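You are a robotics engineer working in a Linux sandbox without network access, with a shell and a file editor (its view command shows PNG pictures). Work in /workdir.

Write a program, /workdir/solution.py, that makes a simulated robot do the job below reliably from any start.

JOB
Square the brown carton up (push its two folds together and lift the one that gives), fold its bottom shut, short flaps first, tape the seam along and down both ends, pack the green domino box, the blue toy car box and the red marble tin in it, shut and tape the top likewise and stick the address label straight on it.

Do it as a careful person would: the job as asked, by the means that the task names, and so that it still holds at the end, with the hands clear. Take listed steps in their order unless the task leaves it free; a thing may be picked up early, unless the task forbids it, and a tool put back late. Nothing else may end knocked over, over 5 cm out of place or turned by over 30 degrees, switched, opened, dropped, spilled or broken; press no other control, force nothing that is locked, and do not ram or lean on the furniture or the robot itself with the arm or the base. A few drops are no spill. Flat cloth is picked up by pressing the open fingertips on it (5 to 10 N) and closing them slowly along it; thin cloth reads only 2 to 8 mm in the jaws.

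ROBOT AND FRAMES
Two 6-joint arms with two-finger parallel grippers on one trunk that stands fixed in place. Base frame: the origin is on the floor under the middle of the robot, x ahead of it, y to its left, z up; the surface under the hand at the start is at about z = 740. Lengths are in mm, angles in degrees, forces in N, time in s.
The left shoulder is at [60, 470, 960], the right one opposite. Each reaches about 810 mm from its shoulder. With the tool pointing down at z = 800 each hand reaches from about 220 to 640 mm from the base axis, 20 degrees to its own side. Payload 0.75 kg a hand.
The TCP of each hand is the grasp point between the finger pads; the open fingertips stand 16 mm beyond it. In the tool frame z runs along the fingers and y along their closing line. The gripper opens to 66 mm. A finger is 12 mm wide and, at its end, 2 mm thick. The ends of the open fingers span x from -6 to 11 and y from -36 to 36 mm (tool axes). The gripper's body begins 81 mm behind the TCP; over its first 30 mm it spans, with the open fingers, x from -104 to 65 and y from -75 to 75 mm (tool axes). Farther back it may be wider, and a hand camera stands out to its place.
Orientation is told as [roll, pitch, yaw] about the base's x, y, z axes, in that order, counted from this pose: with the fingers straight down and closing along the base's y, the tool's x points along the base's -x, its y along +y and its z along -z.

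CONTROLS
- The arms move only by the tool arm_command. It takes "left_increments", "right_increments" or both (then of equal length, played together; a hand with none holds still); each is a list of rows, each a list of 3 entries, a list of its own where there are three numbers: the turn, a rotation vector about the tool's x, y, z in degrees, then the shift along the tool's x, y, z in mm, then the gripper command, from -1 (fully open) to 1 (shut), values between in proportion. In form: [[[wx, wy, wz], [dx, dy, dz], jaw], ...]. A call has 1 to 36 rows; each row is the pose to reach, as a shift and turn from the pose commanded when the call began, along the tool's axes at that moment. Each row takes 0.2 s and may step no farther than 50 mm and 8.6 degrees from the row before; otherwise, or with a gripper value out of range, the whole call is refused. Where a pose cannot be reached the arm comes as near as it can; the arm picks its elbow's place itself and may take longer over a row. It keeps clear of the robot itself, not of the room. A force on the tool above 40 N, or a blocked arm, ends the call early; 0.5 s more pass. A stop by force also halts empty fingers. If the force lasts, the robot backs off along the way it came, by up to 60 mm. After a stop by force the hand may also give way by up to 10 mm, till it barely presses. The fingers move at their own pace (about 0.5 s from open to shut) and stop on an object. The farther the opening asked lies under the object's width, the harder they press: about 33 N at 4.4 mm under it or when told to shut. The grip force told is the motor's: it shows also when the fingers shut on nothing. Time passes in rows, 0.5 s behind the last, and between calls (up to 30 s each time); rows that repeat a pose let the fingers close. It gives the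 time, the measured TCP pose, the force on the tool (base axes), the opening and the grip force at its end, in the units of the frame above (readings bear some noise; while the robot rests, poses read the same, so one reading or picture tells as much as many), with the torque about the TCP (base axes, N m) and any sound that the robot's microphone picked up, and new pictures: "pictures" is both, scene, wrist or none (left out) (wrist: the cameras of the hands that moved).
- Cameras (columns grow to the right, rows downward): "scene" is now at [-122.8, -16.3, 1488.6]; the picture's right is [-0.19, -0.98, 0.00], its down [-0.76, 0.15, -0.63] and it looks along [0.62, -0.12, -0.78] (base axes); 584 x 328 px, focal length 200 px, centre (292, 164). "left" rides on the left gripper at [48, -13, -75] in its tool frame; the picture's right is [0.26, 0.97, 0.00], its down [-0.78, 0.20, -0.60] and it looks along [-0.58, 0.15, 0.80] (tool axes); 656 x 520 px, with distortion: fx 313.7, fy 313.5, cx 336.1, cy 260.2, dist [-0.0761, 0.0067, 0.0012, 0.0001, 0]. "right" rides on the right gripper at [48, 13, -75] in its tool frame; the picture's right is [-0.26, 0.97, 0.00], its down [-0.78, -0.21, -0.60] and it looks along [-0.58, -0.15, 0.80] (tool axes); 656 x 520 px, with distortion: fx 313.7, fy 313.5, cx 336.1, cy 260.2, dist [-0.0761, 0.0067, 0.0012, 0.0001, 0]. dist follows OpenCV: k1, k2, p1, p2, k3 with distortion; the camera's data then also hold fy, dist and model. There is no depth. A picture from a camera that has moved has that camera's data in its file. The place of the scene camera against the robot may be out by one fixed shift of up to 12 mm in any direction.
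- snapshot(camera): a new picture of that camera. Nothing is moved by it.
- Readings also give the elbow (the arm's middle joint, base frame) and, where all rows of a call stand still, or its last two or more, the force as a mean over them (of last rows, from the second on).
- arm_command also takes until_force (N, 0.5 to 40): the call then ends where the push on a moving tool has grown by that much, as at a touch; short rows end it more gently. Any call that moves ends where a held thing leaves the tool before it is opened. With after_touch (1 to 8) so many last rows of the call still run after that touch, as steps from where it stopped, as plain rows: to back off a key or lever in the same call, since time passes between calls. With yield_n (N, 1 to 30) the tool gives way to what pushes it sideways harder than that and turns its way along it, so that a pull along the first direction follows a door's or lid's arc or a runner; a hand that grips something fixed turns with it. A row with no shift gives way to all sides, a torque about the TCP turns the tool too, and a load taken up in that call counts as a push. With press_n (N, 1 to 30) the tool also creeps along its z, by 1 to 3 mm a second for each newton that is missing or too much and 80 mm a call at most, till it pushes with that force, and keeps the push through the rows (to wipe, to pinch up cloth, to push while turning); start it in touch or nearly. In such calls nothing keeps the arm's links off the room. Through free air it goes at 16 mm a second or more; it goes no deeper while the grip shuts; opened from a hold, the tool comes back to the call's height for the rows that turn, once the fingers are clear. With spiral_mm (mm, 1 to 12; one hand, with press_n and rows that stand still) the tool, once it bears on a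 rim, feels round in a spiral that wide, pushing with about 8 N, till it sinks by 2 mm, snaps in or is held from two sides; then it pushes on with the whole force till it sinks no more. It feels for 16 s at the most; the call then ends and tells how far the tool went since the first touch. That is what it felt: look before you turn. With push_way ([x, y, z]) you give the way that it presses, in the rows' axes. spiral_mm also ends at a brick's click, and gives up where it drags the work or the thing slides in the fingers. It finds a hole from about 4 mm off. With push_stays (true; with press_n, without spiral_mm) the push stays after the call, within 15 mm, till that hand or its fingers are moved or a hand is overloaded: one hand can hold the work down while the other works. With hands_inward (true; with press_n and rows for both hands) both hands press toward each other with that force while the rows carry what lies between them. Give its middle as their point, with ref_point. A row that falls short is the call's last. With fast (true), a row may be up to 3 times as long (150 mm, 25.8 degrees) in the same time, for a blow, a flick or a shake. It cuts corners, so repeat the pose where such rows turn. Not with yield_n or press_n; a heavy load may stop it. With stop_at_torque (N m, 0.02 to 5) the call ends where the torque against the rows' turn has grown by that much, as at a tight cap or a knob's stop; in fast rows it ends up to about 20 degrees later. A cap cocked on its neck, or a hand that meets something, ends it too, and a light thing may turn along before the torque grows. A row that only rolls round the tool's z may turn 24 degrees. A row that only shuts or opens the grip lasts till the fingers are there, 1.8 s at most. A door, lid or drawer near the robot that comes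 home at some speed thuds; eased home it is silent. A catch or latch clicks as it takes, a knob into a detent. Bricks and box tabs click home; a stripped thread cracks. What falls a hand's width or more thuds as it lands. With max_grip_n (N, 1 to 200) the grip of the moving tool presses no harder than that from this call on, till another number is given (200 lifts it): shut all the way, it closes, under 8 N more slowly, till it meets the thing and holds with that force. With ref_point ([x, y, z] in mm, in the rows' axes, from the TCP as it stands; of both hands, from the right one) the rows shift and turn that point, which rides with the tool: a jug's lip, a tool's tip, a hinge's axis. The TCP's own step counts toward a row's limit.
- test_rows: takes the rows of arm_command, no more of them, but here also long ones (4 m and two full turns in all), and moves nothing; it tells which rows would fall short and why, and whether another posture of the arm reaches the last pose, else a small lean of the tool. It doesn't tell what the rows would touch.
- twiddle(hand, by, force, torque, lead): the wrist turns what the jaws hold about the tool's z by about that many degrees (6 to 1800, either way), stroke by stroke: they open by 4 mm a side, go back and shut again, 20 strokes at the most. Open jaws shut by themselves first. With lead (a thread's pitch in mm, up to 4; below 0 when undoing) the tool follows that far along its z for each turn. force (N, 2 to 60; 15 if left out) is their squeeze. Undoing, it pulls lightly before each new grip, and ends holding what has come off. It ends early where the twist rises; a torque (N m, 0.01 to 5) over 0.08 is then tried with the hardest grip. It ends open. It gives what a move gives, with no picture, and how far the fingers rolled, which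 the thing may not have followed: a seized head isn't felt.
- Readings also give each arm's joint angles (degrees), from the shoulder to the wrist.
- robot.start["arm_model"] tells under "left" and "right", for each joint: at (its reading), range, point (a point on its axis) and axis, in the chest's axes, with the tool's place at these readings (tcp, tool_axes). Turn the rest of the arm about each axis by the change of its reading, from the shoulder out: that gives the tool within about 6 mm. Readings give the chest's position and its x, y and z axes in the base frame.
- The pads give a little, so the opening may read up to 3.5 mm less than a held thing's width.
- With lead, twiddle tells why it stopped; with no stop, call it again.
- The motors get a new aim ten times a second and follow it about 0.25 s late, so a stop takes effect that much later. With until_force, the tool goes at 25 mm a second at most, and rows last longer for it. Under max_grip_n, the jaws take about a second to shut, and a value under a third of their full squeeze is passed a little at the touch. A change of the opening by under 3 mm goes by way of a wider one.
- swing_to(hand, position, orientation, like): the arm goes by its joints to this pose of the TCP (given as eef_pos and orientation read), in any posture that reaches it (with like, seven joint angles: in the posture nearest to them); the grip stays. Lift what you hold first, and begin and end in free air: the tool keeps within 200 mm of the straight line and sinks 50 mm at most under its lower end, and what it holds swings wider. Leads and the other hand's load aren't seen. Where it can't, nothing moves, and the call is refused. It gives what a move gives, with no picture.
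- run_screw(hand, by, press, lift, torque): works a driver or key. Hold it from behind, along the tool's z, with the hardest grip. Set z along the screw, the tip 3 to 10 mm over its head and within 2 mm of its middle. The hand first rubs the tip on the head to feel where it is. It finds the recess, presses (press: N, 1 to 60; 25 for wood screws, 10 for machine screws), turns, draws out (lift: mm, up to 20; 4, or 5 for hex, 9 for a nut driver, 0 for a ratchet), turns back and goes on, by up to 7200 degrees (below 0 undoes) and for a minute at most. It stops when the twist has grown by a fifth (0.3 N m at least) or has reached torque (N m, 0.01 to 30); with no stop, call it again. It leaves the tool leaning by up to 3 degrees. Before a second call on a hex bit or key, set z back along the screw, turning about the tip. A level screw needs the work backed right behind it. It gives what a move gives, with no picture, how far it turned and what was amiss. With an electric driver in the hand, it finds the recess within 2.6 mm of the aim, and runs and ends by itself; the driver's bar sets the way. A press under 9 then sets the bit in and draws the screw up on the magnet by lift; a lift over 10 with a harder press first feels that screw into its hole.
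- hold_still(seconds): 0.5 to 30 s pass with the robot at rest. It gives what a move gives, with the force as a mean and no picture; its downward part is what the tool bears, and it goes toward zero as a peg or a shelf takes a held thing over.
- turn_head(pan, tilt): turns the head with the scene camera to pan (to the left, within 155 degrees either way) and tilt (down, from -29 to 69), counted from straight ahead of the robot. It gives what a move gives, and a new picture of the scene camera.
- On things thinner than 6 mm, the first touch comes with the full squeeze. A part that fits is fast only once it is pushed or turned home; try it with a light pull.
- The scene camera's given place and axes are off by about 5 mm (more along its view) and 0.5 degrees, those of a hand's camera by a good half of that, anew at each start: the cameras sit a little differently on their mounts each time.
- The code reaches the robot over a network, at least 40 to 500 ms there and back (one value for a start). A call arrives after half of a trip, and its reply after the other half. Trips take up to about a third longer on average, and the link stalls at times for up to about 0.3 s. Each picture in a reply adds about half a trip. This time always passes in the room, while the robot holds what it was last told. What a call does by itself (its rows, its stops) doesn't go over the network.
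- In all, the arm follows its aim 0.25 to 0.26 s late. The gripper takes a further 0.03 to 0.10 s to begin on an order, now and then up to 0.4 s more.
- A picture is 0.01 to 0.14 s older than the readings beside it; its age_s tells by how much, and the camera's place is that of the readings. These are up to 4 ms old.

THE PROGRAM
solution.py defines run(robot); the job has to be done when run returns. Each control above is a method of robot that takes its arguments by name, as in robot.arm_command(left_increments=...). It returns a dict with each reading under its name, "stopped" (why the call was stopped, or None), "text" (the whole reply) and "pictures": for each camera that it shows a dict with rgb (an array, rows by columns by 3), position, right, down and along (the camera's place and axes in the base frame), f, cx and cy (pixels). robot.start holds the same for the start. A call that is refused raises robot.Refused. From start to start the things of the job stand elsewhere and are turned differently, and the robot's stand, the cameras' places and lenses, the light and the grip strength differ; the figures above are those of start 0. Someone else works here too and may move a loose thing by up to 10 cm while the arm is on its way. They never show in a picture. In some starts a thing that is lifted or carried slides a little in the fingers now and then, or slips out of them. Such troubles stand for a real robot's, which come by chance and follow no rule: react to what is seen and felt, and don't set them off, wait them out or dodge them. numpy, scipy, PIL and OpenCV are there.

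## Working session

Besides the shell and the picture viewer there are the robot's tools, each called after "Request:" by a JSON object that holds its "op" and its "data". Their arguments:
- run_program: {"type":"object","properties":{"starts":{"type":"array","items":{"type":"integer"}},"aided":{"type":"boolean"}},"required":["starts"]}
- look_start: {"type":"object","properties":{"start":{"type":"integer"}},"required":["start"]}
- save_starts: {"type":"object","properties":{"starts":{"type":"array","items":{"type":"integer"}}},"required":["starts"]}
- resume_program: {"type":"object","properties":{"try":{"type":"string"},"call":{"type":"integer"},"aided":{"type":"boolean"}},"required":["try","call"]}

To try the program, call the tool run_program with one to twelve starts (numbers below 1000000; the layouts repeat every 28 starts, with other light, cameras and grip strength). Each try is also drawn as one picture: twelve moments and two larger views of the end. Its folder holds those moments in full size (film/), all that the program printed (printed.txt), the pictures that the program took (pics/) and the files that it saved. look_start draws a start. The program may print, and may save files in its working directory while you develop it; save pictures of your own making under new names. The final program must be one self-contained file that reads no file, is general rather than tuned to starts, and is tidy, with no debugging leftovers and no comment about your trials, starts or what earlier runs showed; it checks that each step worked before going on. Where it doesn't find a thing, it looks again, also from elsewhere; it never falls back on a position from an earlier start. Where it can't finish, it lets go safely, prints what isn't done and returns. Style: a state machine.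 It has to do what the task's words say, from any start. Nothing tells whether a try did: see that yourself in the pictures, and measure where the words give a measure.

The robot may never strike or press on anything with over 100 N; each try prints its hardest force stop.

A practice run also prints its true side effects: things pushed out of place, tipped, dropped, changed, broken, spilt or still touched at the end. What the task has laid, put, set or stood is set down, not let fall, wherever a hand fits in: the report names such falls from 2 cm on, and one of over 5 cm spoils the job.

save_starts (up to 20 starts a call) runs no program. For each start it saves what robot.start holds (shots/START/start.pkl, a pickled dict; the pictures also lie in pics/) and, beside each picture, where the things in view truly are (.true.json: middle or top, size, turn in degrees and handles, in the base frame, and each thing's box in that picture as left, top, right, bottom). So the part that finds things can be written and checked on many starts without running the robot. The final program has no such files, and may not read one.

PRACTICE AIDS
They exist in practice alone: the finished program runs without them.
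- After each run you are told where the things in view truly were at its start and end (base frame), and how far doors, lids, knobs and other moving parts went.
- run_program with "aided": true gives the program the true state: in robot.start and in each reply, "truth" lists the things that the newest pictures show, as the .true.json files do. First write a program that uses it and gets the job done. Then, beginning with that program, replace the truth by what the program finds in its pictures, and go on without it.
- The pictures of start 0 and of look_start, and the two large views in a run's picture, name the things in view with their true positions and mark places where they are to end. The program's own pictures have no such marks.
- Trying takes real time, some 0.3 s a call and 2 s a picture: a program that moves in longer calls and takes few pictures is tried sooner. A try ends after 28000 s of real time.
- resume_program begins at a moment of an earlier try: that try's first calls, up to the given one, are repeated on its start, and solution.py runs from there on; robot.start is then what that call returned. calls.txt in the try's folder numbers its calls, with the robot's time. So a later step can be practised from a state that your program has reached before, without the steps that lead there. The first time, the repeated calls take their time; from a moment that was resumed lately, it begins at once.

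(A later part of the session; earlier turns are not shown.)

```bash
cd /workdir/dev; for f in e10 e11 e21 e30 e36 e39; do echo "#### $f"; cat $f.py; done
```

```text
#### e10
def main(robot):
    g = resumed(robot); L, R = g.arms
    truth(); C = cpose(); u = C.R[:, 0]
    g.move({R: R.goal + 12 * u + V(0, 0, 14)}, step=3); rep('off'); g.move({R: R.goal + 50 * u + V(0, 0, 30)}); g.call('hold_still', seconds=8); rep('rest')
    truth(); C = cpose(); u = C.R[:, 0]
    B = Pose(C.at(0, -18, 88), C.R)
    def hand(s, B, out, tilt):   # s=-1 left
        return tip(B.at(s * (123.75 + out + 6 * sind(tilt)), 0, 0), axes(B.R @ V(-s * cosd(tilt), 0, -sind(tilt)), x=B.R @ V(0, 0, -1)))
    both = lambda B, out, tilt: {L: hand(-1, B, out, tilt), R: hand(1, B, out, tilt)}
    g.grip({L: jaw_for(40), R: jaw_for(40)})
    P = both(B, 30, 30)
    print([postures(a.side, P[a]) for a in g.arms], [postures(a.side, p) for a, p in both(Pose(B.p + V(0, 0, 66), B.R @ Rx(-90)), 0, 0).items()])
    g.move({R: R.goal + V(0, -30, 50)})
    g.glide({a: [q for q in postures(a.side, P[a] + V(0, 0, 120))][0] for a in g.arms}); g.move(P); g.settle(L, R); show('beside', L, R)
    g.move(both(B, 0, 30), step=5); g.run({L: [L.q_goal] * 3, R: [R.q_goal] * 3}, push={L: 8 * u, R: -8 * u}); rep('squeezed'); show('', L, R)
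    g.move(both(B + V(0, 0, 70), 0, 0), step=10, spin=4); rep('up')
    path = [both(Pose(B.p + V(0, 0, 70 + 40 * min(1, a / 30)), B.R @ Rx(-a)), 0, 0) for a in range(10, 91, 10)]
    g.move({a: [p[a] for p in path] for a in g.arms}, spin=5); rep('turned'); show('', L, R); snap('scene', 'a')
    B2 = Pose(B.p + V(0, 0, 64), B.R @ Rx(-90))
    g.move(both(B2, 0, 0), step=6); rep('down'); show('', L, R)
    g.run({L: [L.q_goal] * 2, R: [R.q_goal] * 2}, push={L: 0 * u, R: 0 * u}); g.move(both(B2, 40, 0), step=8); rep('free'); snap('scene', 'b'); snap(L, 'b'); snap(R, 'b')
    print(tr())
#### e11
def main(robot):
    g = resumed(robot); L, R = g.arms
    truth(); K = kpose(); u = K.R[:, 0]; repk('start')
    def sq(s, B, out): return tip(B.at(s * (123.75 + out), 0, 153), axes(B.R @ V(-s, 0, 0), x=B.R @ V(0, -1, 0)))
    two = lambda B, out: {L: sq(-1, B, out), R: sq(1, B, out)}
    g.move(two(K, 0), step=8); g.run({L: [L.q_goal] * 3, R: [R.q_goal] * 3}, push={L: 8 * u, R: -8 * u})
    K2 = Pose((370, -60, 740), Rz(-90))
    g.move(two(K + 15 * UP, 0), step=8); g.move(two(K2 + 15 * UP, 0)); g.move(two(K2 - 2 * UP, 0), step=5)
    g.run({L: [L.q_goal] * 2, R: [R.q_goal] * 2}, push={L: 0 * u, R: 0 * u}); g.move(two(K2, 40), step=10)
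    truth(); K = kpose(); u = K.R[:, 0]; repk('moved')
    def hand(s, phi, r=62, off=0):
        lean = np.interp(phi, (0, 90, 135), (32, 22, 8))
        n = V(s * cosd(phi), 0, sind(phi))
        p = V(s * 122, 0, 183) + r * V(-s * sind(phi), 0, cosd(phi)) + n * (1.75 + off + 6 * abs(cosd(phi + lean)))
        return tip(K.at(p), axes(K.R @ V(-s * sind(lean), 0, -cosd(lean)), x=-s * u))
    both = lambda *a, **k: {L: hand(-1, *a, **k), R: hand(1, *a, **k)}
    g.move({L: L.goal + V(0, 10, 80), R: R.goal + V(0, -10, 80)}, jaws={L: [SHUT], R: [SHUT]})
    P = both(0, off=25); g.glide({a: goto(a, P[a]) for a in g.arms}); g.settle(L, R); show('beside', L, R)
    def sweep(a, b, off=0):
        path = [both(p, off=off) for p in np.linspace(a, b, int(abs(b - a) / 7.5) + 2)]
        g.move({arm: [p[arm] for p in path] for arm in g.arms})
    g.move(both(0, off=3), step=8); at = 0
    for top in (45, 90, 110, 122, 135):
        sweep(at, top); repk('top %d' % top)
        at = max(0, top - 70); sweep(top, at, 3); repk('  rest'); g.call('hold_still', seconds=5); repk('  5s')
    snap('scene', 'a')
#### e21
def main(robot):
    g = resumed(robot); L, R = g.arms
    truth(); K = Pose((372.7, -54.5, 740), Rz(-89)) if dry() else kpose(); repk("start"); H = 183
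    lean = 15
    def hand(K, s, u, z): return tip(K.at(s * u, 20, z), axes(K.R @ V(0, sind(lean), -cosd(lean)), x=K.R @ V(0, -1, 0)))
    two = lambda K, *a: {L: hand(K, -1, *a), R: hand(K, 1, *a)}
    def arc(phi, r=50, off=0):
        thick = np.interp(phi, (0, 24, 90), (18, 4, 2)) + off
        return two(K, 122 - r * sind(phi) + 33 + thick * cosd(phi), H + r * cosd(phi) + 2 * sind(phi))
    def along(poses, **k): g.move({a: [p[a] for p in poses] for a in poses[0]}, **k)
    g.grip({L: OPEN, R: OPEN}); carton_block(K)
    P = arc(0, off=20)
    for a in g.arms: g.travel(a, P[a])
    along([arc(p) for p in np.arange(0, 91, 9)], step=10); repk('90')
    along([arc(p) for p in np.arange(99, 127, 9)], step=10); repk('126'); show('down', L, R)
    gap = 15; d = 30
    g.move(two(K, 124.5 - gap / 2, H - d), jaws={a: [jaw_for(gap)] for a in g.arms}, step=4, hold=2); repk('pinch'); print('   ', [(a.gap, g.reply[a.side + '_grip_force']) for a in g.arms])
    K2 = Pose((380, -70, 740), Rz(-35)); u = 124.5 - gap / 2
    along([two(K.blend(K2, t), u, H - d) for t in np.linspace(0, 1, 13)[1:]]); repk('turned'); show('turned', L, R)
    g.move(two(K2, 112, H - d), jaws={a: [jaw_for(40)] for a in g.arms}, hold=1); repk('open')
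    g.move(two(K2, 112, H + 30), step=10); repk('up'); g.move(two(K2, 150, H + 60), jaws={L: [SHUT], R: [SHUT]}); truth(); repk('out'); snap('scene', 'out')
    K = K2 if dry() else kpose(); carton_block(K)
    for a, s in ((L, -1), (R, 1)): g.move({a: a.goal + 20 * s * K.R[:, 0]})
    def long(s, phi, r=50, off=0, u=-30):
        ln = 28 if s > 0 else 35
        p = V(u, s * 87, H + 4) + r * V(0, -s * sind(phi), cosd(phi)) + (1.75 + off + (8 if s > 0 else 2) * max(cosd(phi + ln), 0)) * V(0, s * cosd(phi), sind(phi))
        return tip(K.at(p), axes(K.R @ V(0, -s * sind(ln), -cosd(ln)), x=K.R @ (V(0, -1, 0) if s > 0 else V(-1, 0, 0))))
    both = lambda *a, **k: {L: long(1, *a, **k), R: long(-1, *a, **k)}
    for a in g.arms: g.travel(a, both(0, off=25)[a], both(90)[a])
    along([both(p) for p in np.arange(0, 46, 9)], step=10); repk('45')
    along([both(p) for p in np.arange(54, 100, 9)], step=10); repk('99'); show('flat', L, R); snap('scene', 'flat')
    along([both(p, off=4) for p in np.arange(90, 29, -10)] + [both(30, off=50)], step=12); truth(); repk('rest'); snap('scene', 'rest')
#### e30
def main(robot):
    g = resumed(robot); L, R = g.arms
    g.move({R: R.goal + 60 * UP}); 
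    K = Pose((368.2, -65.2, 740), Rz(-33)); carton_block(K, 195)
    B = K.shifted(0, 0, 137)
    K2 = Pose((378, -55, 740), Rz(-35)); mid = Pose(K2.p + 215 * UP, Rz(-22))
    def hand(s, B, out, tilt):
        Rt = B.R @ Ry(15 * (s < 0)) @ axes(V(0, -s * cosd(tilt), -sind(tilt)), x=UP)
        return tip(B.at(0, s * (88.5 + out + 6 * sind(abs(tilt))), 0), Rt)
    two = lambda B, out, tilt: {L: hand(1, B, out, tilt), R: hand(-1, B, out, tilt)}
    end = Pose(K2.p + 52 * UP, K2.R @ Ry(180))
    turn_ = [two(Pose(mid.p, mid.R @ Ry(-a)), 0, 0) for a in range(0, 181, 10)]
    path = [two(B, 30, 38), two(B, 0, 38)] + turn_ + [two(end, 0, -36)]
    g.grip({L: jaw_for(44), R: jaw_for(44)})
    for a in (R, L): g.travel(a, *[p[a] for p in path])
    g.settle(L, R); show('beside', L, R)
    g.move(path[1], step=6); w = K.R[:, 1]
    g.run({L: [L.q_goal] * 3, R: [R.q_goal] * 3}, push={L: -8 * w, R: 8 * w}); repk('squeezed'); show('', L, R)
    along([two(B + 30 * UP, 0, 30)], step=6); along(turn_[:1]); repk('up'); along(turn_[1:10]); snap('scene', 'half'); print(tr()['c']); along(turn_[10:]); print(tr()['c']); show('turned', L, R)
    along([two(end + 15 * UP, 0, -36)]); along([two(end - 3 * UP, 0, -36)], step=5); print(tr()['c']); show('down', L, R)
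    g.run({L: [L.q_goal] * 2, R: [R.q_goal] * 2}, push={L: 0 * w, R: 0 * w}); along([two(end + 8 * UP, 12, -36), two(end + 70 * UP, 35, -36)], step=10); truth(); repk('free'); snap('scene', 'free'); print(tr()['c'])
#### e36
def main(robot):
    g = resumed(robot); L, R = g.arms
    g.move({L: L.goal + 40 * UP, R: R.goal + 40 * UP})
    truth(); K = kpose(); carton_block(K, 175); W = Pose((410, -78, 740), Rz(-42))
    behind = lambda B, out: tip(B.at(-124 - 5 - out, 0, 78), B.R @ axes(V(sind(28), 0, -cosd(28)), x=V(-1, 0, 0)))
    g.grip({L: OPEN}); g.travel(L, behind(K, 15), behind(W, 0))
    g.move({L: [behind(K, 0), behind(K.blend(W, .6), 0), behind(W, 0)]}, step=6, hold=2); repk('slid')
    g.move({L: [behind(W, 15), behind(W, 15) + 90 * UP]}); truth(); repk('free')
    K = W if dry() else kpose(); carton_block(K, 175); u, w = K.R[:, 0], K.R[:, 1]; MEM['K'] = K
    GUN = Pose((521, -446, 769), Rz(-10)); ln = 36
    P = tip(GUN.at(-28, -17, -22), axes(GUN.R @ V(sind(ln), 0, -cosd(ln)), x=GUN.R[:, 0]))
    g.travel(R, P + V(-20, 0, 90), P); truth('right'); print(SEEN['red tape gun'])
    g.grip({R: jaw_for(44)}); g.move({R: P}, step=10); g.settle(R); show('at', R)
    g.grip({R: SHUT}); MEM['gun'] = R.pose.inv() @ GUN; R.load = MEM['gun'].at(GUN_POINTS)
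    g.move({R: P + V(0, 0, 40)}, step=5); g.move({R: P + V(0, 0, 150)}); truth(); repg('lift', R)
    H = 103
    hold = lambda z, lean=34: tip(K.at(-75, 0, H + z), axes(K.R @ V(sind(lean), 0, -cosd(lean)), x=-u))
    g.grip({L: OPEN}); g.travel(L, hold(90, 25), hold(0)); g.settle(L)
    g.move({L: [hold(40, 30), hold(4)]}, step=8, push={L: -8 * UP}); repk('down'); show('down', L)
    g.run({L: [L.q_goal] * 4}, push={L: -22 * UP}); repk('push'); show('push', L)
    carton_block(K, 112)
    H = 103 + 1.75; E = 123.75; r = 11.5
    tool = lambda uu, z, a: gun_at(K.at(uu, 0, z), -u, a) @ MEM['gun'].inv()
    def roller(): return K.local((R.pose @ MEM['gun']).at(143, -49, 0))
    def st(tag):
        t = tr().get('red tape gun'); Gp = R.pose @ MEM['gun']
        print(tag, '#%d' % g.calls, 'K', roller(), 'F', (R.force @ K.R).round(), R.gap, *([Gp.local(t['centre']), Gp.local(t['handles'][0])] if t else []))
    def go(tag, uu, z, a, fu, fz, **k):
        ok = g.move({R: tool(uu, z, a)}, push={R: fu * u + (fz + 3.5) * UP}, **{**dict(step=6, spin=4), **k}); st(tag)
        if not ok: raise Trouble(tag)
    R.push = 3.5 * UP
    g.travel(R, tool(E + 35, H + 30, 135), tool(E + 35, H - 58, 135), tool(135, H + 11, 120), tool(0, H + 11, 90)); 
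    F = 8; D = 4
    go('ready', E + 35, H - 62, 135, 0, 0, step=25, spin=6)
    go('touch', E + r, H - 62, 135, 0, 0)
    go('press', E + r, H - 62, 135, -F, 0, hold=2); uf = roller()[0]
    go('up', uf, H - 45, 135, -F, D)
    go('up', uf, H - 5, 135, -F, D)
    z = H + r + 2
    for k in range(4):
        go('over', uf - 3, z, 135, -F + 2, D)
        if dry() or roller()[2] > H + r - 4: break
        z += 5
    go('edge', E - 14, H + r + 1, 120, -D, -F + 1)
    go('top', 80, H + r, 100, -D, -F - 2); zt = roller()[2]
    go('top', 15, zt, 95, -D, -F - 2); truth()
    g.run({L: [L.q_goal] * 2}, push={L: 0 * UP}); g.move({L: L.goal + 25 * UP}, jaws={L: [SHUT]})
    d = K.R @ V(-cosd(50), sind(50), 0)
    side = lambda z: tip(K.at(-30, 66, H + z), axes(-d * sind(38) - UP * cosd(38), x=d))
    g.move({L: [side(25), side(2)]}); g.run({L: [L.q_goal] * 3}, push={L: -22 * UP}); repk('side')
    go('top', -50, zt, 85, -D, -F - 2)
    go('top', -E + 10, zt, 60, -D, -F - 2)
    x = -E - r - 2
    for k in range(4):
        go('over', x, zt - 3, 38, -D, -F)
        if dry() or roller()[0] < -E - r + 4: break
        x -= 5
    go('edge', -E - r - 1, H - 14, 26, F - 3, -D)
    go('down', -E - r, H - 30, 28, F, -D); un = roller()[0]
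    go('down', un, H - 64, 33, F, -D); snap('scene', 'down')
    for a in (40, 46, 52, 58): go('pitch %d' % a, un, H - 64, a, 6, -2, spin=3)
    go('away', -E - 35, H - 50, 55, 0, 0); snap('scene', 'away'); st('away')
    g.move({R: tool(-E - 45, H + 60, 55)})
    g.run({L: [L.q_goal] * 2}, push={L: 0 * UP}); g.move({L: L.goal + 60 * UP + 60 * w}); repk('free')
    P = GUN @ MEM['gun'].inv()
    g.travel(R, P + V(0, 0, 90), P); g.move({R: P + 10 * UP}); g.move({R: P}, step=4, push={R: 0 * UP}); g.grip({R: jaw_for(44)}); R.load = np.zeros((0, 3)); g.move({R: P + V(-20, 0, 90)}); g.grip({R: OPEN})
    g.travel(R, best_look(R, K.at(E + 110, -80, H + 130), K.at(E, 0, H - 10))); snap(R, 'far'); print(tr().get('red tape gun'))
    g.travel(R, best_look(R, K.at(-E - 70, -70, H + 170), K.at(-E, 0, H - 10), 850)); snap(R, 'near'); g.travel(R, V(20, 0, 90, 0, 85, 20))
    LB = Pose((579, 170, 815), Rz(-119))
    g.travel(L, best_look(L, LB.at(0, -150, 70), LB.at(0, -30, 0), 770)); snap(L, 'lab0')
    g.travel(L, best_look(L, LB.at(-130, -90, 40), LB.at(0, -30, -10), 770)); snap(L, 'lab1'); snap('scene', 'end')
#### e39
def main(robot):
    g = resumed(robot); L, R = g.arms
    K = MEM['K']; u, w = K.R[:, 0], K.R[:, 1]; carton_block(K, 112); GUN = Pose((521, -446, 769), Rz(-10))
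    H = 103 + 1.75; E = 123.75; r = 11.5
    tool = lambda uu, z, a: gun_at(K.at(uu, 0, z), -u, a) @ MEM['gun'].inv()
    def roller(): return K.local((R.pose @ MEM['gun']).at(143, -49, 0))
    def st(tag):
        t = tr().get('red tape gun'); Gp = R.pose @ MEM['gun']
        print(tag, '#%d' % g.calls, 'K', roller(), 'F', (R.force @ K.R).round(), R.gap, *([Gp.local(t['centre']), Gp.local(t['handles'][0])] if t else []))
    def go(tag, uu, z, a, fu, fz, **k):
        ok = g.move({R: tool(uu, z, a)}, push={R: fu * u + (fz + 3.5) * UP}, **{**dict(step=6, spin=4), **k}); st(tag)
        if not ok: raise Trouble(tag)
    F = 8; D = 3
    go('ready', E + 35, H - 33, 135, 0, 0)
    go('touch', E + r, H - 33, 135, 0, 0)
    go('press', E + r, H - 33, 135, -F, 0, hold=2); uf = roller()[0]
    go('back', uf, H - 54, 135, -F, -D, hold=1)
    go('up', uf, H - 35, 135, -F, D)
    go('up', uf, H - 5, 135, -F, D)
    z = H + r + 2
    for k in range(4):
        go('over', uf - 3, z, 135, -F + 2, D)
        if dry() or roller()[2] > H + r - 4: break
        z += 5
    go('edge', E - 14, H + r + 1, 120, -D, -F + 1)
    go('top', 80, H + r, 100, -D, -F - 2); zt = roller()[2]
    go('top', 15, zt, 95, -D, -F - 2); truth()
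    g.run({L: [L.q_goal] * 2}, push={L: 0 * UP}); g.move({L: L.goal + 25 * UP}, jaws={L: [SHUT]})
    d = K.R @ V(-cosd(50), sind(50), 0)
    side = lambda z: tip(K.at(-30, 66, H + z), axes(-d * sind(38) - UP * cosd(38), x=d))
    g.move({L: [side(25), side(2)]}); g.run({L: [L.q_goal] * 3}, push={L: -22 * UP}); repk('side')
    go('top', -50, zt, 85, -D, -F - 2)
    go('top', -E + 10, zt, 60, -D, -F - 2)
    x = -E - r - 2
    for k in range(4):
        go('over', x, zt - 3, 38, -D, -F)
        if dry() or roller()[0] < -E - r + 4: break
        x -= 5
    go('edge', -E - r - 1, H - 14, 26, F - 3, -D)
    go('down', -E - r, H - 30, 28, F, -D); un = roller()[0]
    go('down', un, H - 50, 32, F, -D, hold=1)
    for a in (40, 46, 52, 58): go('pitch %d' % a, un, H - 52, a, 6, 0, spin=3)
    go('away', -E - 35, H - 50, 55, 0, 0); snap('scene', 'away'); st('away')
    g.move({R: tool(-E - 45, H + 60, 55)})
    g.run({L: [L.q_goal] * 2}, push={L: 0 * UP}); g.move({L: L.goal + 60 * UP + 60 * w}); repk('free')
    P = GUN @ MEM['gun'].inv()
    g.travel(R, P + V(0, 0, 90), P); g.move({R: P + 10 * UP}); g.move({R: P}, step=4, push={R: 0 * UP}); g.grip({R: jaw_for(44)}); R.load = np.zeros((0, 3)); g.move({R: P + V(-20, 0, 90)}); g.grip({R: OPEN})
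    g.travel(R, best_look(R, K.at(E + 110, -80, H + 130), K.at(E, 0, H - 10))); snap(R, 'far'); print(tr().get('red tape gun'))
    g.travel(R, best_look(R, K.at(-E - 70, -70, H + 170), K.at(-E, 0, H - 10), 850)); snap(R, 'near'); g.travel(R, V(20, 0, 90, 0, 85, 20))
```

```bash
cd /workdir/dev; for f in e31 e32 e33 e34 e35 e37 e38; do echo "#### $f"; cat $f.py; done
```

```text
#### e31
def main(robot):
    g = resumed(robot); L, R = g.arms
    T = truth(); K = kpose(); MEM['K'] = K; u, w = K.R[:, 0], K.R[:, 1]; carton_block(K, 195)
    g.move({L: L.goal + 110 * UP, R: R.goal + 110 * UP})
    def where(n):
        t = tr().get(n); print('   ', n, '#%d' % g.calls, *([K.local(t['centre']), round(wrap(t['yaw'] - K.yaw, 180)), t['tilt']] if t else []), end=' '); repk('')
    def pick(arm, name, size, lean, off=0, yaw=None):
        t = SEEN[name]; yaw = wrap(t['yaw'] + 35, 180) - 35 if yaw is None else yaw
        I = Pose(V(*t['centre'][:2], 740 + size[2]), Rz(yaw))
        hold = tip(V(off, 0, -16), axes(V(-sind(lean), 0, -cosd(lean)), x=V(-1, 0, 0)))
        P = I @ hold
        g.grip({arm: OPEN}); g.travel(arm, P + 70 * UP, P); g.settle(arm); f0 = arm.force; g.move({arm: P}, step=12); g.settle(arm); g.grip({arm: SHUT}); print(name, arm.gap)
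        hold = I.inv() @ arm.pose
        arm.load = hold.local(lattice((-size[0] / 2, size[0] / 2), (-size[1] / 2, size[1] / 2), (0, -size[2])))
        g.move({arm: P + 70 * UP}, step=15, rest=True); show('lifted', arm); print('    before', f0)
        return hold
    def let_go(arm, width):
        g.grip({arm: jaw_for(min(width + 10, 66))}); arm.load = np.zeros((0, 3))
    g.glide({R: V(20, 0, 90, 0, 85, 20)})
    hold = pick(L, 'green domino box', (140, 50, 36), -15, off=18)
    at = lambda z, t=25, ww=-37: K @ Pose((-40, ww, z), Rx(-t)) @ hold
    g.travel(L, within_reach('left', at(260)), at(52)); g.settle(L); snap('scene', 'dom0'); g.move({L: [at(150), at(60)]}, step=15); where('green domino box'); g.move({L: at(50)}, step=4); where('green domino box'); show('down', L)
    let_go(L, 50); where('green domino box'); g.move({L: [L.goal.shifted(0, 0, -25), at(150), within_reach('left', at(230))]}, step=15); truth(); where('green domino box')
    g.glide({L: V(20, 0, 90, 0, 85, 20)}); snap('scene', 'dom1')
    K = kpose(); hold = pick(R, 'red marble tin', (56, 56, 52), 22, yaw=-20)
    at = lambda z: K @ Pose((-80, 14, z), Rx(6)) @ hold
    g.travel(R, at(270), at(60)); g.settle(R); g.move({R: at(70)}, step=15); where('red marble tin'); g.move({R: at(60)}, step=4); where('red marble tin'); show('down', R)
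    let_go(R, 56); g.move({R: at(240)}, step=15); truth(); where('red marble tin')
    g.glide({R: V(20, 0, 90, 0, 85, 20)}); snap('scene', 'tin1')
    K = kpose(); hold = pick(L, 'blue toy car box', (110, 45, 40), -22, off=5)
    at = lambda z, uu=15: K @ Pose((uu, 3, z)) @ hold
    g.travel(L, within_reach('left', at(260)), at(50)); g.settle(L); g.move({L: [at(150), at(58)]}, step=15); where('blue toy car box'); g.move({L: [at(51), at(51, -12)]}, step=4); g.move({L: at(46, -12)}, step=4); where('blue toy car box'); show('down', L)
    let_go(L, 45); g.move({L: [at(150, -12), within_reach('left', at(230, -12))]}, step=15); snap(L, 'car1')
    for n in ('green domino box', 'red marble tin', 'blue toy car box'): where(n)
    g.glide({L: V(20, 0, 90, 0, 85, 20)}); snap('scene', 'car1')
#### e32
def main(robot):
    g = resumed(robot); L, R = g.arms
    K = Pose((382, -56.8, 740), Rz(-36)); MEM['K'] = K; u, w = K.R[:, 0], K.R[:, 1]; carton_block(K, 195)
    def where(n):
        t = tr().get(n); print('   ', n, '#%d' % g.calls, *([K.local(t['centre']), round(wrap(t['yaw'] - K.yaw, 180)), t['tilt']] if t else []), end=' '); repk('')
    def pick(arm, name, size, lean, off=0, yaw=None):
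        hold = tip(V(off, 0, -16), axes(V(-sind(lean), 0, -cosd(lean)), x=V(-1, 0, 0)))
        def frame():
            t = SEEN[name]; return Pose(V(*t['centre'][:2], 740 + size[2]), Rz(wrap(t['yaw'] + 35, 180) - 35 if yaw is None else yaw))
        P = frame() @ hold
        g.grip({arm: OPEN}); g.travel(arm, P + 90 * UP, P)
        for k in range(4):
            truth(arm.side); print(name, SEEN[name]['centre'])
            I = frame(); P = I @ hold
            g.move({arm: P + 35 * UP}); g.settle(arm); truth(arm.side); print('  low', SEEN[name]['centre'])
            if norm(frame().p - I.p) < 4:
                ok = g.move({arm: P}, step=8, until_force=14); print('  down', ok, tr().get(name, {}).get('centre'))
                if ok:
                    g.settle(arm); g.grip({arm: SHUT}); print(name, arm.gap)
                    if arm.gap > 15: break
            g.move({arm: P + 60 * UP}, jaws={arm: [OPEN]})
            if arm.unsure: g.swing(arm, arm.q_goal)
        hold = I.inv() @ arm.pose
        arm.load = hold.local(lattice((-size[0] / 2, size[0] / 2), (-size[1] / 2, size[1] / 2), (0, -size[2])))
        g.move({arm: P + 70 * UP}, step=15, rest=True); show('lifted', arm)
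        return hold
    def let_go(arm, width):
        g.grip({arm: jaw_for(min(width + 10, 66))}); arm.load = np.zeros((0, 3))
    hold = pick(R, 'red marble tin', (56, 56, 52), 22, yaw=-20)
    at = lambda z: K @ Pose((-80, 14, z), Rx(6)) @ hold
    g.travel(R, at(270), at(60)); g.settle(R); g.move({R: at(70)}, step=15); where('red marble tin'); g.move({R: at(61)}, step=4); where('red marble tin'); show('down', R)
    let_go(R, 56); g.move({R: at(240)}, step=15); truth(); where('red marble tin')
    g.glide({R: V(20, 0, 90, 0, 85, 20)})
    K = kpose(); hold = pick(L, 'blue toy car box', (110, 45, 40), -20, off=10)
    at = lambda z, uu=18: K @ Pose((uu, 5, z)) @ hold
    g.travel(L, within_reach('left', at(260)), at(50)); g.settle(L); g.move({L: [at(150), at(58)]}, step=15); where('blue toy car box'); g.move({L: [at(54), at(54, -10)]}, step=4); where('blue toy car box'); g.move({L: at(48, -10)}, step=4); where('blue toy car box'); show('down', L)
    let_go(L, 45); g.move({L: [at(150, -10), within_reach('left', at(230, -10))]}, step=15); snap(L, 'car1')
    K = kpose()
    for n in ('green domino box', 'red marble tin', 'blue toy car box'): where(n)
    g.glide({L: V(20, 0, 90, 0, 85, 20)}); snap('scene', 'car1')
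#### e33
def main(robot):
    g = resumed(robot); L, R = g.arms
    truth(); K = kpose(); u, w = K.R[:, 0], K.R[:, 1]; repk('start'); H = 99; carton_block(K, 192)
    lean = 15
    def far(uu, z): return tip(K.at(uu, 20, z), axes(K.R @ V(0, sind(lean), -cosd(lean)), x=-w))
    def farc(phi, r=50, off=0):
        thick = np.interp(phi, (0, 24, 90), (18, 4, 2)) + off
        return far(122 - r * sind(phi) + 33 + thick * cosd(phi), H + r * cosd(phi) + 2 * sind(phi))
    def near(phi, off=0, ww=30):
        r = np.interp(phi, (30, 90), (52, 44)); ln = 52
        p = V(-122, ww, H) + r * V(sind(phi), 0, cosd(phi)) + (1.75 + off + 9 * abs(cosd(phi + ln))) * V(-cosd(phi), 0, sind(phi))
        return tip(K.at(p), axes(K.R @ V(sind(ln), 0, -cosd(ln)), x=-u))
    g.grip({L: SHUT, R: OPEN})
    g.travel(L, near(0, 22), near(97)); g.travel(R, farc(0, off=20), farc(126)); g.settle(L, R)
    along([{L: near(p), R: farc(p)} for p in np.arange(0, 91, 9)], step=10); repk('90')
    along([{L: near(97), R: farc(p)} for p in np.arange(99, 127, 9)], step=10); repk('126'); show('down', L, R)
    gap = 15; d = 30
    g.move({R: far(124.5 - gap / 2, H - d)}, jaws={R: [jaw_for(gap)]}, step=4, hold=2); repk('pinch'); print('   ', R.gap); snap('scene', 'pinch')
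    g.move({R: far(112, H - d)}, jaws={R: [jaw_for(40)]}, hold=1); g.move({R: far(112, H + 30)}, step=10); g.move({R: far(160, H + 75)}, jaws={R: [SHUT]}); truth(); repk('out')
    K = kpose(); carton_block(K, 192); u, w = K.R[:, 0], K.R[:, 1]
    def long(s, phi, r=55, off=0, u=-30):
        ln = 28 if s > 0 else 35
        p = V(u, s * 87, H + 4) + r * V(0, -s * sind(phi), cosd(phi)) + (1.75 + off + (8 if s > 0 else 2) * max(cosd(phi + ln), 0)) * V(0, s * cosd(phi), sind(phi))
        return tip(K.at(p), axes(K.R @ V(0, -s * sind(ln), -cosd(ln)), x=K.R @ (V(0, -1, 0) if s > 0 else V(-1, 0, 0))))
    g.travel(R, long(-1, 0, off=25, u=-10), long(-1, 90))
    g.move({R: [long(-1, p, u=-10) for p in np.arange(0, 46, 9)]}, step=10); repk('45')
    g.move({R: [long(-1, p, u=-10) for p in np.arange(54, 100, 9)]}, step=10); repk('99'); show('flat', R); snap('scene', 'right')
    g.move({L: L.goal.shifted(0, 0, -75)}, step=12); repk('left out')
    g.travel(L, long(1, 0, off=25, u=-50), long(1, 90, u=-50))
    g.move({L: [long(1, p, u=-50) for p in np.arange(0, 46, 9)]}, step=10); repk('45')
    g.move({L: [long(1, p, u=-50) for p in np.arange(54, 100, 9)]}, step=10); repk('99'); show('flat', L); snap('scene', 'both')
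    g.move({L: L.goal + 70 * UP - 30 * u + 20 * w, R: R.goal + 70 * UP - 40 * w}, step=12); repk('rest')
    g.move({L: L.goal + 30 * UP - 60 * u, R: R.goal + 30 * UP - 40 * w}); snap('scene', 'rest')
#### e34
def main(robot):
    g = resumed(robot); L, R = g.arms
    K = Pose((382, -56.8, 740), Rz(-36)); u, w = K.R[:, 0], K.R[:, 1]; H = 99; carton_block(K, 192)
    lean = 15
    def far(uu, z): return tip(K.at(uu, 20, z), axes(K.R @ V(0, sind(lean), -cosd(lean)), x=-w))
    def farc(phi, r=50, off=0):
        thick = np.interp(phi, (0, 24, 90), (18, 4, 2)) + off
        return far(122 - r * sind(phi) + 33 + thick * cosd(phi), H + r * cosd(phi) + 2 * sind(phi))
    def near(phi, off=0, ww=30):
        r = np.interp(phi, (30, 90), (52, 44)); ln = 52
        p = V(-122, ww, H) + r * V(sind(phi), 0, cosd(phi)) + (1.75 + off + 9 * abs(cosd(phi + ln))) * V(-cosd(phi), 0, sind(phi))
        return tip(K.at(p), axes(K.R @ V(sind(ln), 0, -cosd(ln)), x=-u))
    g.move({L: near(100)}, push={L: -6 * UP}, hold=2); repk('near')
    gap = 12; d = 30
    g.move({R: far(124.5 - gap / 2, H - d)}, jaws={R: [jaw_for(gap)]}, step=4, hold=2); repk('pinch'); print('   ', R.gap); snap('scene', 'pinch')
    g.move({R: far(112, H - d)}, jaws={R: [jaw_for(40)]}, hold=1); g.move({R: far(112, H + 30)}, step=10); g.move({R: far(160, H + 75)}, jaws={R: [SHUT]}); truth(); repk('out')
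    K = kpose(); carton_block(K, 192); u, w = K.R[:, 0], K.R[:, 1]
    def long(s, phi, r=55, off=0, u=-30):
        ln = 28 if s > 0 else 35
        p = V(u, s * 87, H + 4) + r * V(0, -s * sind(phi), cosd(phi)) + (1.75 + off + (8 if s > 0 else 2) * max(cosd(phi + ln), 0)) * V(0, s * cosd(phi), sind(phi))
        return tip(K.at(p), axes(K.R @ V(0, -s * sind(ln), -cosd(ln)), x=K.R @ (V(0, -1, 0) if s > 0 else V(-1, 0, 0))))
    g.travel(R, long(-1, 0, r=65, off=25, u=-20), long(-1, 90))
    g.move({R: [long(-1, p, r=65, u=-20) for p in np.arange(0, 19, 9)]}, step=10); repk('18'); g.move({R: [long(-1, p, r=65, u=-20) for p in np.arange(27, 46, 9)]}, step=10); repk('45')
    if not dry() and tr()['c front top flap']['now'] < 20: return
    g.move({R: [long(-1, p, r=60, u=-20) for p in np.arange(54, 100, 9)]}, step=10); repk('99'); show('flat', R); snap('scene', 'right')
    g.move({L: L.goal.shifted(0, 0, -75)}, step=12, push={L: 0 * UP}); repk('left out')
    g.travel(L, long(1, 0, off=25, u=-50), long(1, 90, u=-50))
    g.move({L: [long(1, p, u=-50) for p in np.arange(0, 46, 9)]}, step=10); repk('45')
    g.move({L: [long(1, p, u=-50) for p in np.arange(54, 100, 9)]}, step=10); repk('99'); show('flat', L); snap('scene', 'both')
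    g.move({L: L.goal + 70 * UP - 30 * u + 20 * w, R: R.goal + 70 * UP - 40 * w}, step=12); repk('rest')
    g.move({L: L.goal + 30 * UP - 60 * u, R: R.goal + 30 * UP - 40 * w}); snap('scene', 'rest')
#### e35
def main(robot):
    g = resumed(robot); L, R = g.arms
    truth(); K = kpose(); u, w = K.R[:, 0], K.R[:, 1]; repk('start'); H = 99; carton_block(K, 192)
    lean = 15
    def far(uu, z): return tip(K.at(uu, 20, z), axes(K.R @ V(0, sind(lean), -cosd(lean)), x=-w))
    def farc(phi, r=50, off=0):
        thick = np.interp(phi, (0, 24, 90), (18, 4, 2)) + off
        return far(122 - r * sind(phi) + 33 + thick * cosd(phi), H + r * cosd(phi) + 2 * sind(phi))
    def near(phi, off=0, ww=65):
        r = np.interp(phi, (30, 90), (52, 44)); ln = 52
        p = V(-122, ww, H) + r * V(sind(phi), 0, cosd(phi)) + (1.75 + off + 9 * abs(cosd(phi + ln))) * V(-cosd(phi), 0, sind(phi))
        return tip(K.at(p), axes(K.R @ V(sind(ln), 0, -cosd(ln)), x=-u))
    g.grip({L: OPEN, R: OPEN})
    g.travel(L, near(0, 22), near(97)); g.travel(R, farc(0, off=20), farc(126)); g.settle(L, R)
    along([{L: near(p), R: farc(p)} for p in np.arange(0, 91, 9)], step=10); repk('90')
    along([{L: near(104), R: farc(p)} for p in np.arange(99, 127, 9)], step=10, push={L: -5 * UP}); repk('126'); show('down', L, R)
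    gap = 13; d = 30
    g.move({R: far(124.5 - gap / 2, H - d)}, jaws={R: [jaw_for(gap)]}, step=4, hold=2); repk('pinch'); print('   ', R.gap); snap('scene', 'pinch')
    g.move({R: far(112, H - d)}, jaws={R: [jaw_for(40)]}, hold=1); g.move({R: far(112, H + 30)}, step=10); g.move({R: far(160, H + 75)}, jaws={R: [SHUT]}); truth(); repk('out')
    g.grip({L: jaw_for(48)})
    K = kpose(); carton_block(K, 192); u, w = K.R[:, 0], K.R[:, 1]
    def long(s, phi, r=55, off=0, u=-30):
        ln = 28 if s > 0 else 35
        p = V(u, s * 87, H + 4) + r * V(0, -s * sind(phi), cosd(phi)) + (1.75 + off + (8 if s > 0 else 2) * max(cosd(phi + ln), 0)) * V(0, s * cosd(phi), sind(phi))
        return tip(K.at(p), axes(K.R @ V(0, -s * sind(ln), -cosd(ln)), x=K.R @ (V(0, -1, 0) if s > 0 else V(-1, 0, 0))))
    uu = -60
    g.travel(R, long(-1, 0, r=60, off=25, u=uu), long(-1, 90, u=uu))
    g.move({R: [long(-1, p, r=60, u=uu) for p in np.arange(0, 19, 9)]}, step=10); repk('18'); g.move({R: [long(-1, p, r=60, u=uu) for p in np.arange(27, 46, 9)]}, step=10); repk('45')
    if not dry() and tr()['c front top flap']['now'] < 15: return
    g.move({R: [long(-1, p, r=np.interp(p, (45, 90), (60, 50)), u=uu) for p in np.arange(54, 91, 9)]}, step=10); g.move({R: R.goal}, push={R: -18 * UP}, hold=3); repk('90'); show('flat', R); snap('scene', 'right')
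    g.grip({L: OPEN}); g.move({L: L.goal.shifted(0, 0, -85)}, step=12, push={L: 0 * UP}); repk('left out'); g.grip({L: SHUT})
    g.travel(L, long(1, 0, r=60, off=25, u=uu), long(1, 90, u=uu))
    g.move({L: [long(1, p, r=60, u=uu) for p in np.arange(0, 46, 9)]}, step=10); repk('45')
    g.move({L: [long(1, p, r=np.interp(p, (45, 90), (60, 50)), u=uu) for p in np.arange(54, 100, 9)]}, step=10); repk('99'); show('flat', L); snap('scene', 'both')
    g.move({L: L.goal + 70 * UP - 30 * u + 20 * w, R: R.goal + 70 * UP - 40 * w}, step=12, push={R: 0 * UP}); repk('rest')
    g.move({L: L.goal + 30 * UP - 60 * u, R: R.goal + 30 * UP - 40 * w}); snap('scene', 'rest')
#### e37
def main(robot):
    g = resumed(robot); L, R = g.arms
    K = Pose((410, -81.5, 740), Rz(-40)); carton_block(K, 108); u, w = K.R[:, 0], K.R[:, 1]
    LB = Pose((579, 170, 815), Rz(-119)); g.things['feeder'] = Block(LB, (-60, -27, -75), (60, 92, 1))
    def lab(tag):
        t = tr().get('address label'); print(tag, '#%d' % g.calls, *([K.local(t['centre']), t['size'], round(wrap(t['yaw'] - K.yaw)), t['tilt'], t['foot_top_z']] if t else []), 'gap', L.gap, 'F', L.force.round())
    g.grip({L: OPEN}); snap(L, 'lab1')
    def pinch(F, p, back=0): return tip(F.at(0, -36, -3), F.R @ Rx(-p) @ Rz(18) @ axes(V(0, 1, 0), x=V(1, 0, 0))).shifted(0, 0, -back)
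    g.travel(R, best_look(R, K.at(60, 10, 230), LB.at(0, -20, 0)))
    g.travel(L, pinch(LB, 25, 45), pinch(LB, 25)); g.grip({L: jaw_for(30)}); g.settle(L); snap(L, 'ready')
    g.move({L: pinch(LB, 25)}, step=6); g.settle(L); show('at', L); snap(L, 'at'); snap(R, 'at'); lab('at')
    g.grip({L: SHUT}); snap(R, 'shut'); lab('shut')
    g.move({L: L.goal + 15 * UP}, step=3); snap(R, 'up15'); lab('up15')
    g.move({L: L.goal + 30 * UP - 15 * LB.R[:, 1]}, step=5); snap(R, 'up45'); lab('up45')
    g.move({L: L.goal + 60 * UP - 30 * LB.R[:, 1]}, step=10); snap(R, 'up105'); lab('up105')
    g.travel(R, best_look(R, K.at(-10, -220, 190), K.at(-10, -30, 120)))
    T = K @ Pose((0, -30, 105), Rz(-90))
    g.move({L: pinch(T + 85 * UP, 22)}); g.settle(L); snap(R, 'over'); lab('over'); snap('scene', 'over'); snap(L, 'over')
#### e38
def main(robot):
    g = resumed(robot); L, R = g.arms
    K = Pose((410, -81.5, 740), Rz(-40)); carton_block(K, 108); K = K.shifted(12, 25, 0); u, w = K.R[:, 0], K.R[:, 1]
    def lab(tag):
        t = tr().get('address label'); print(tag, '#%d' % g.calls, *([K.local(t['centre']), t['size'], round(wrap(t['yaw'] - K.yaw)), t['tilt'], t['foot_top_z']] if t else []), 'gap', L.gap, 'F', (L.force @ K.R).round(), 'tip', K.local(L.pose.at(0, 0, 16)))
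    def pinch(uu, z, p): return tip(K.at(uu, -30, 105 + z), K.R @ Rz(-90) @ Rx(-p) @ Rz(18) @ axes(V(0, 1, 0), x=V(1, 0, 0)))
    g.move({L: pinch(-24, 52, 24)}, step=8); snap(R, 'a52'); lab('52')
    arc = lambda z: pinch(49 - np.sqrt(85.5 ** 2 - z * z), z, 24)
    for z in (40, 25, 12, 5):
        g.move({L: arc(z)}, step=4); snap(R, 'a%d' % z); lab(z)
    press = lambda uu, ww, z: tip(K.at(uu, ww, 105 + z), K.R @ axes(V(-sind(20), sind(10), -cosd(20)), x=V(-1, 0, 0)))
    g.grip({R: jaw_for(50)}); g.travel(R, press(25, -30, 30), press(25, -30, 0)); g.move({R: press(25, -30, 1)}, step=6); g.run({R: [R.q_goal] * 3}, push={R: -8 * UP}); lab('pressed'); snap('scene', 'pressed')
    g.move({L: L.goal + 5 * UP}, jaws={L: [jaw_for(12)]}, hold=2); snap(L, 'open'); lab('open')
    g.move({L: L.goal - 12 * u}, step=3); snap(L, 'back12'); lab('back12')
    g.move({L: L.goal - 15 * u + 10 * UP}, step=4); snap(L, 'back37'); lab('back37')
    g.move({L: L.goal - 5 * u + 40 * UP}); lab('off'); snap(R, 'off'); g.move({L: L.goal + 80 * UP - 30 * u + 60 * w})
    g.move({R: press(-40, -30, 0)}, step=6); lab('wiped')
    g.move({R: press(-40, -30, 40)}, push={R: 0 * UP}); g.grip({R: OPEN})
    g.travel(R, best_look(R, K.at(-10, -170, 170), K.at(-10, -30, 105))); snap(R, 'side'); lab('end')
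    g.travel(R, best_look(R, K.at(0, -70, 300), K.at(0, -20, 105))); snap(R, 'top')
```

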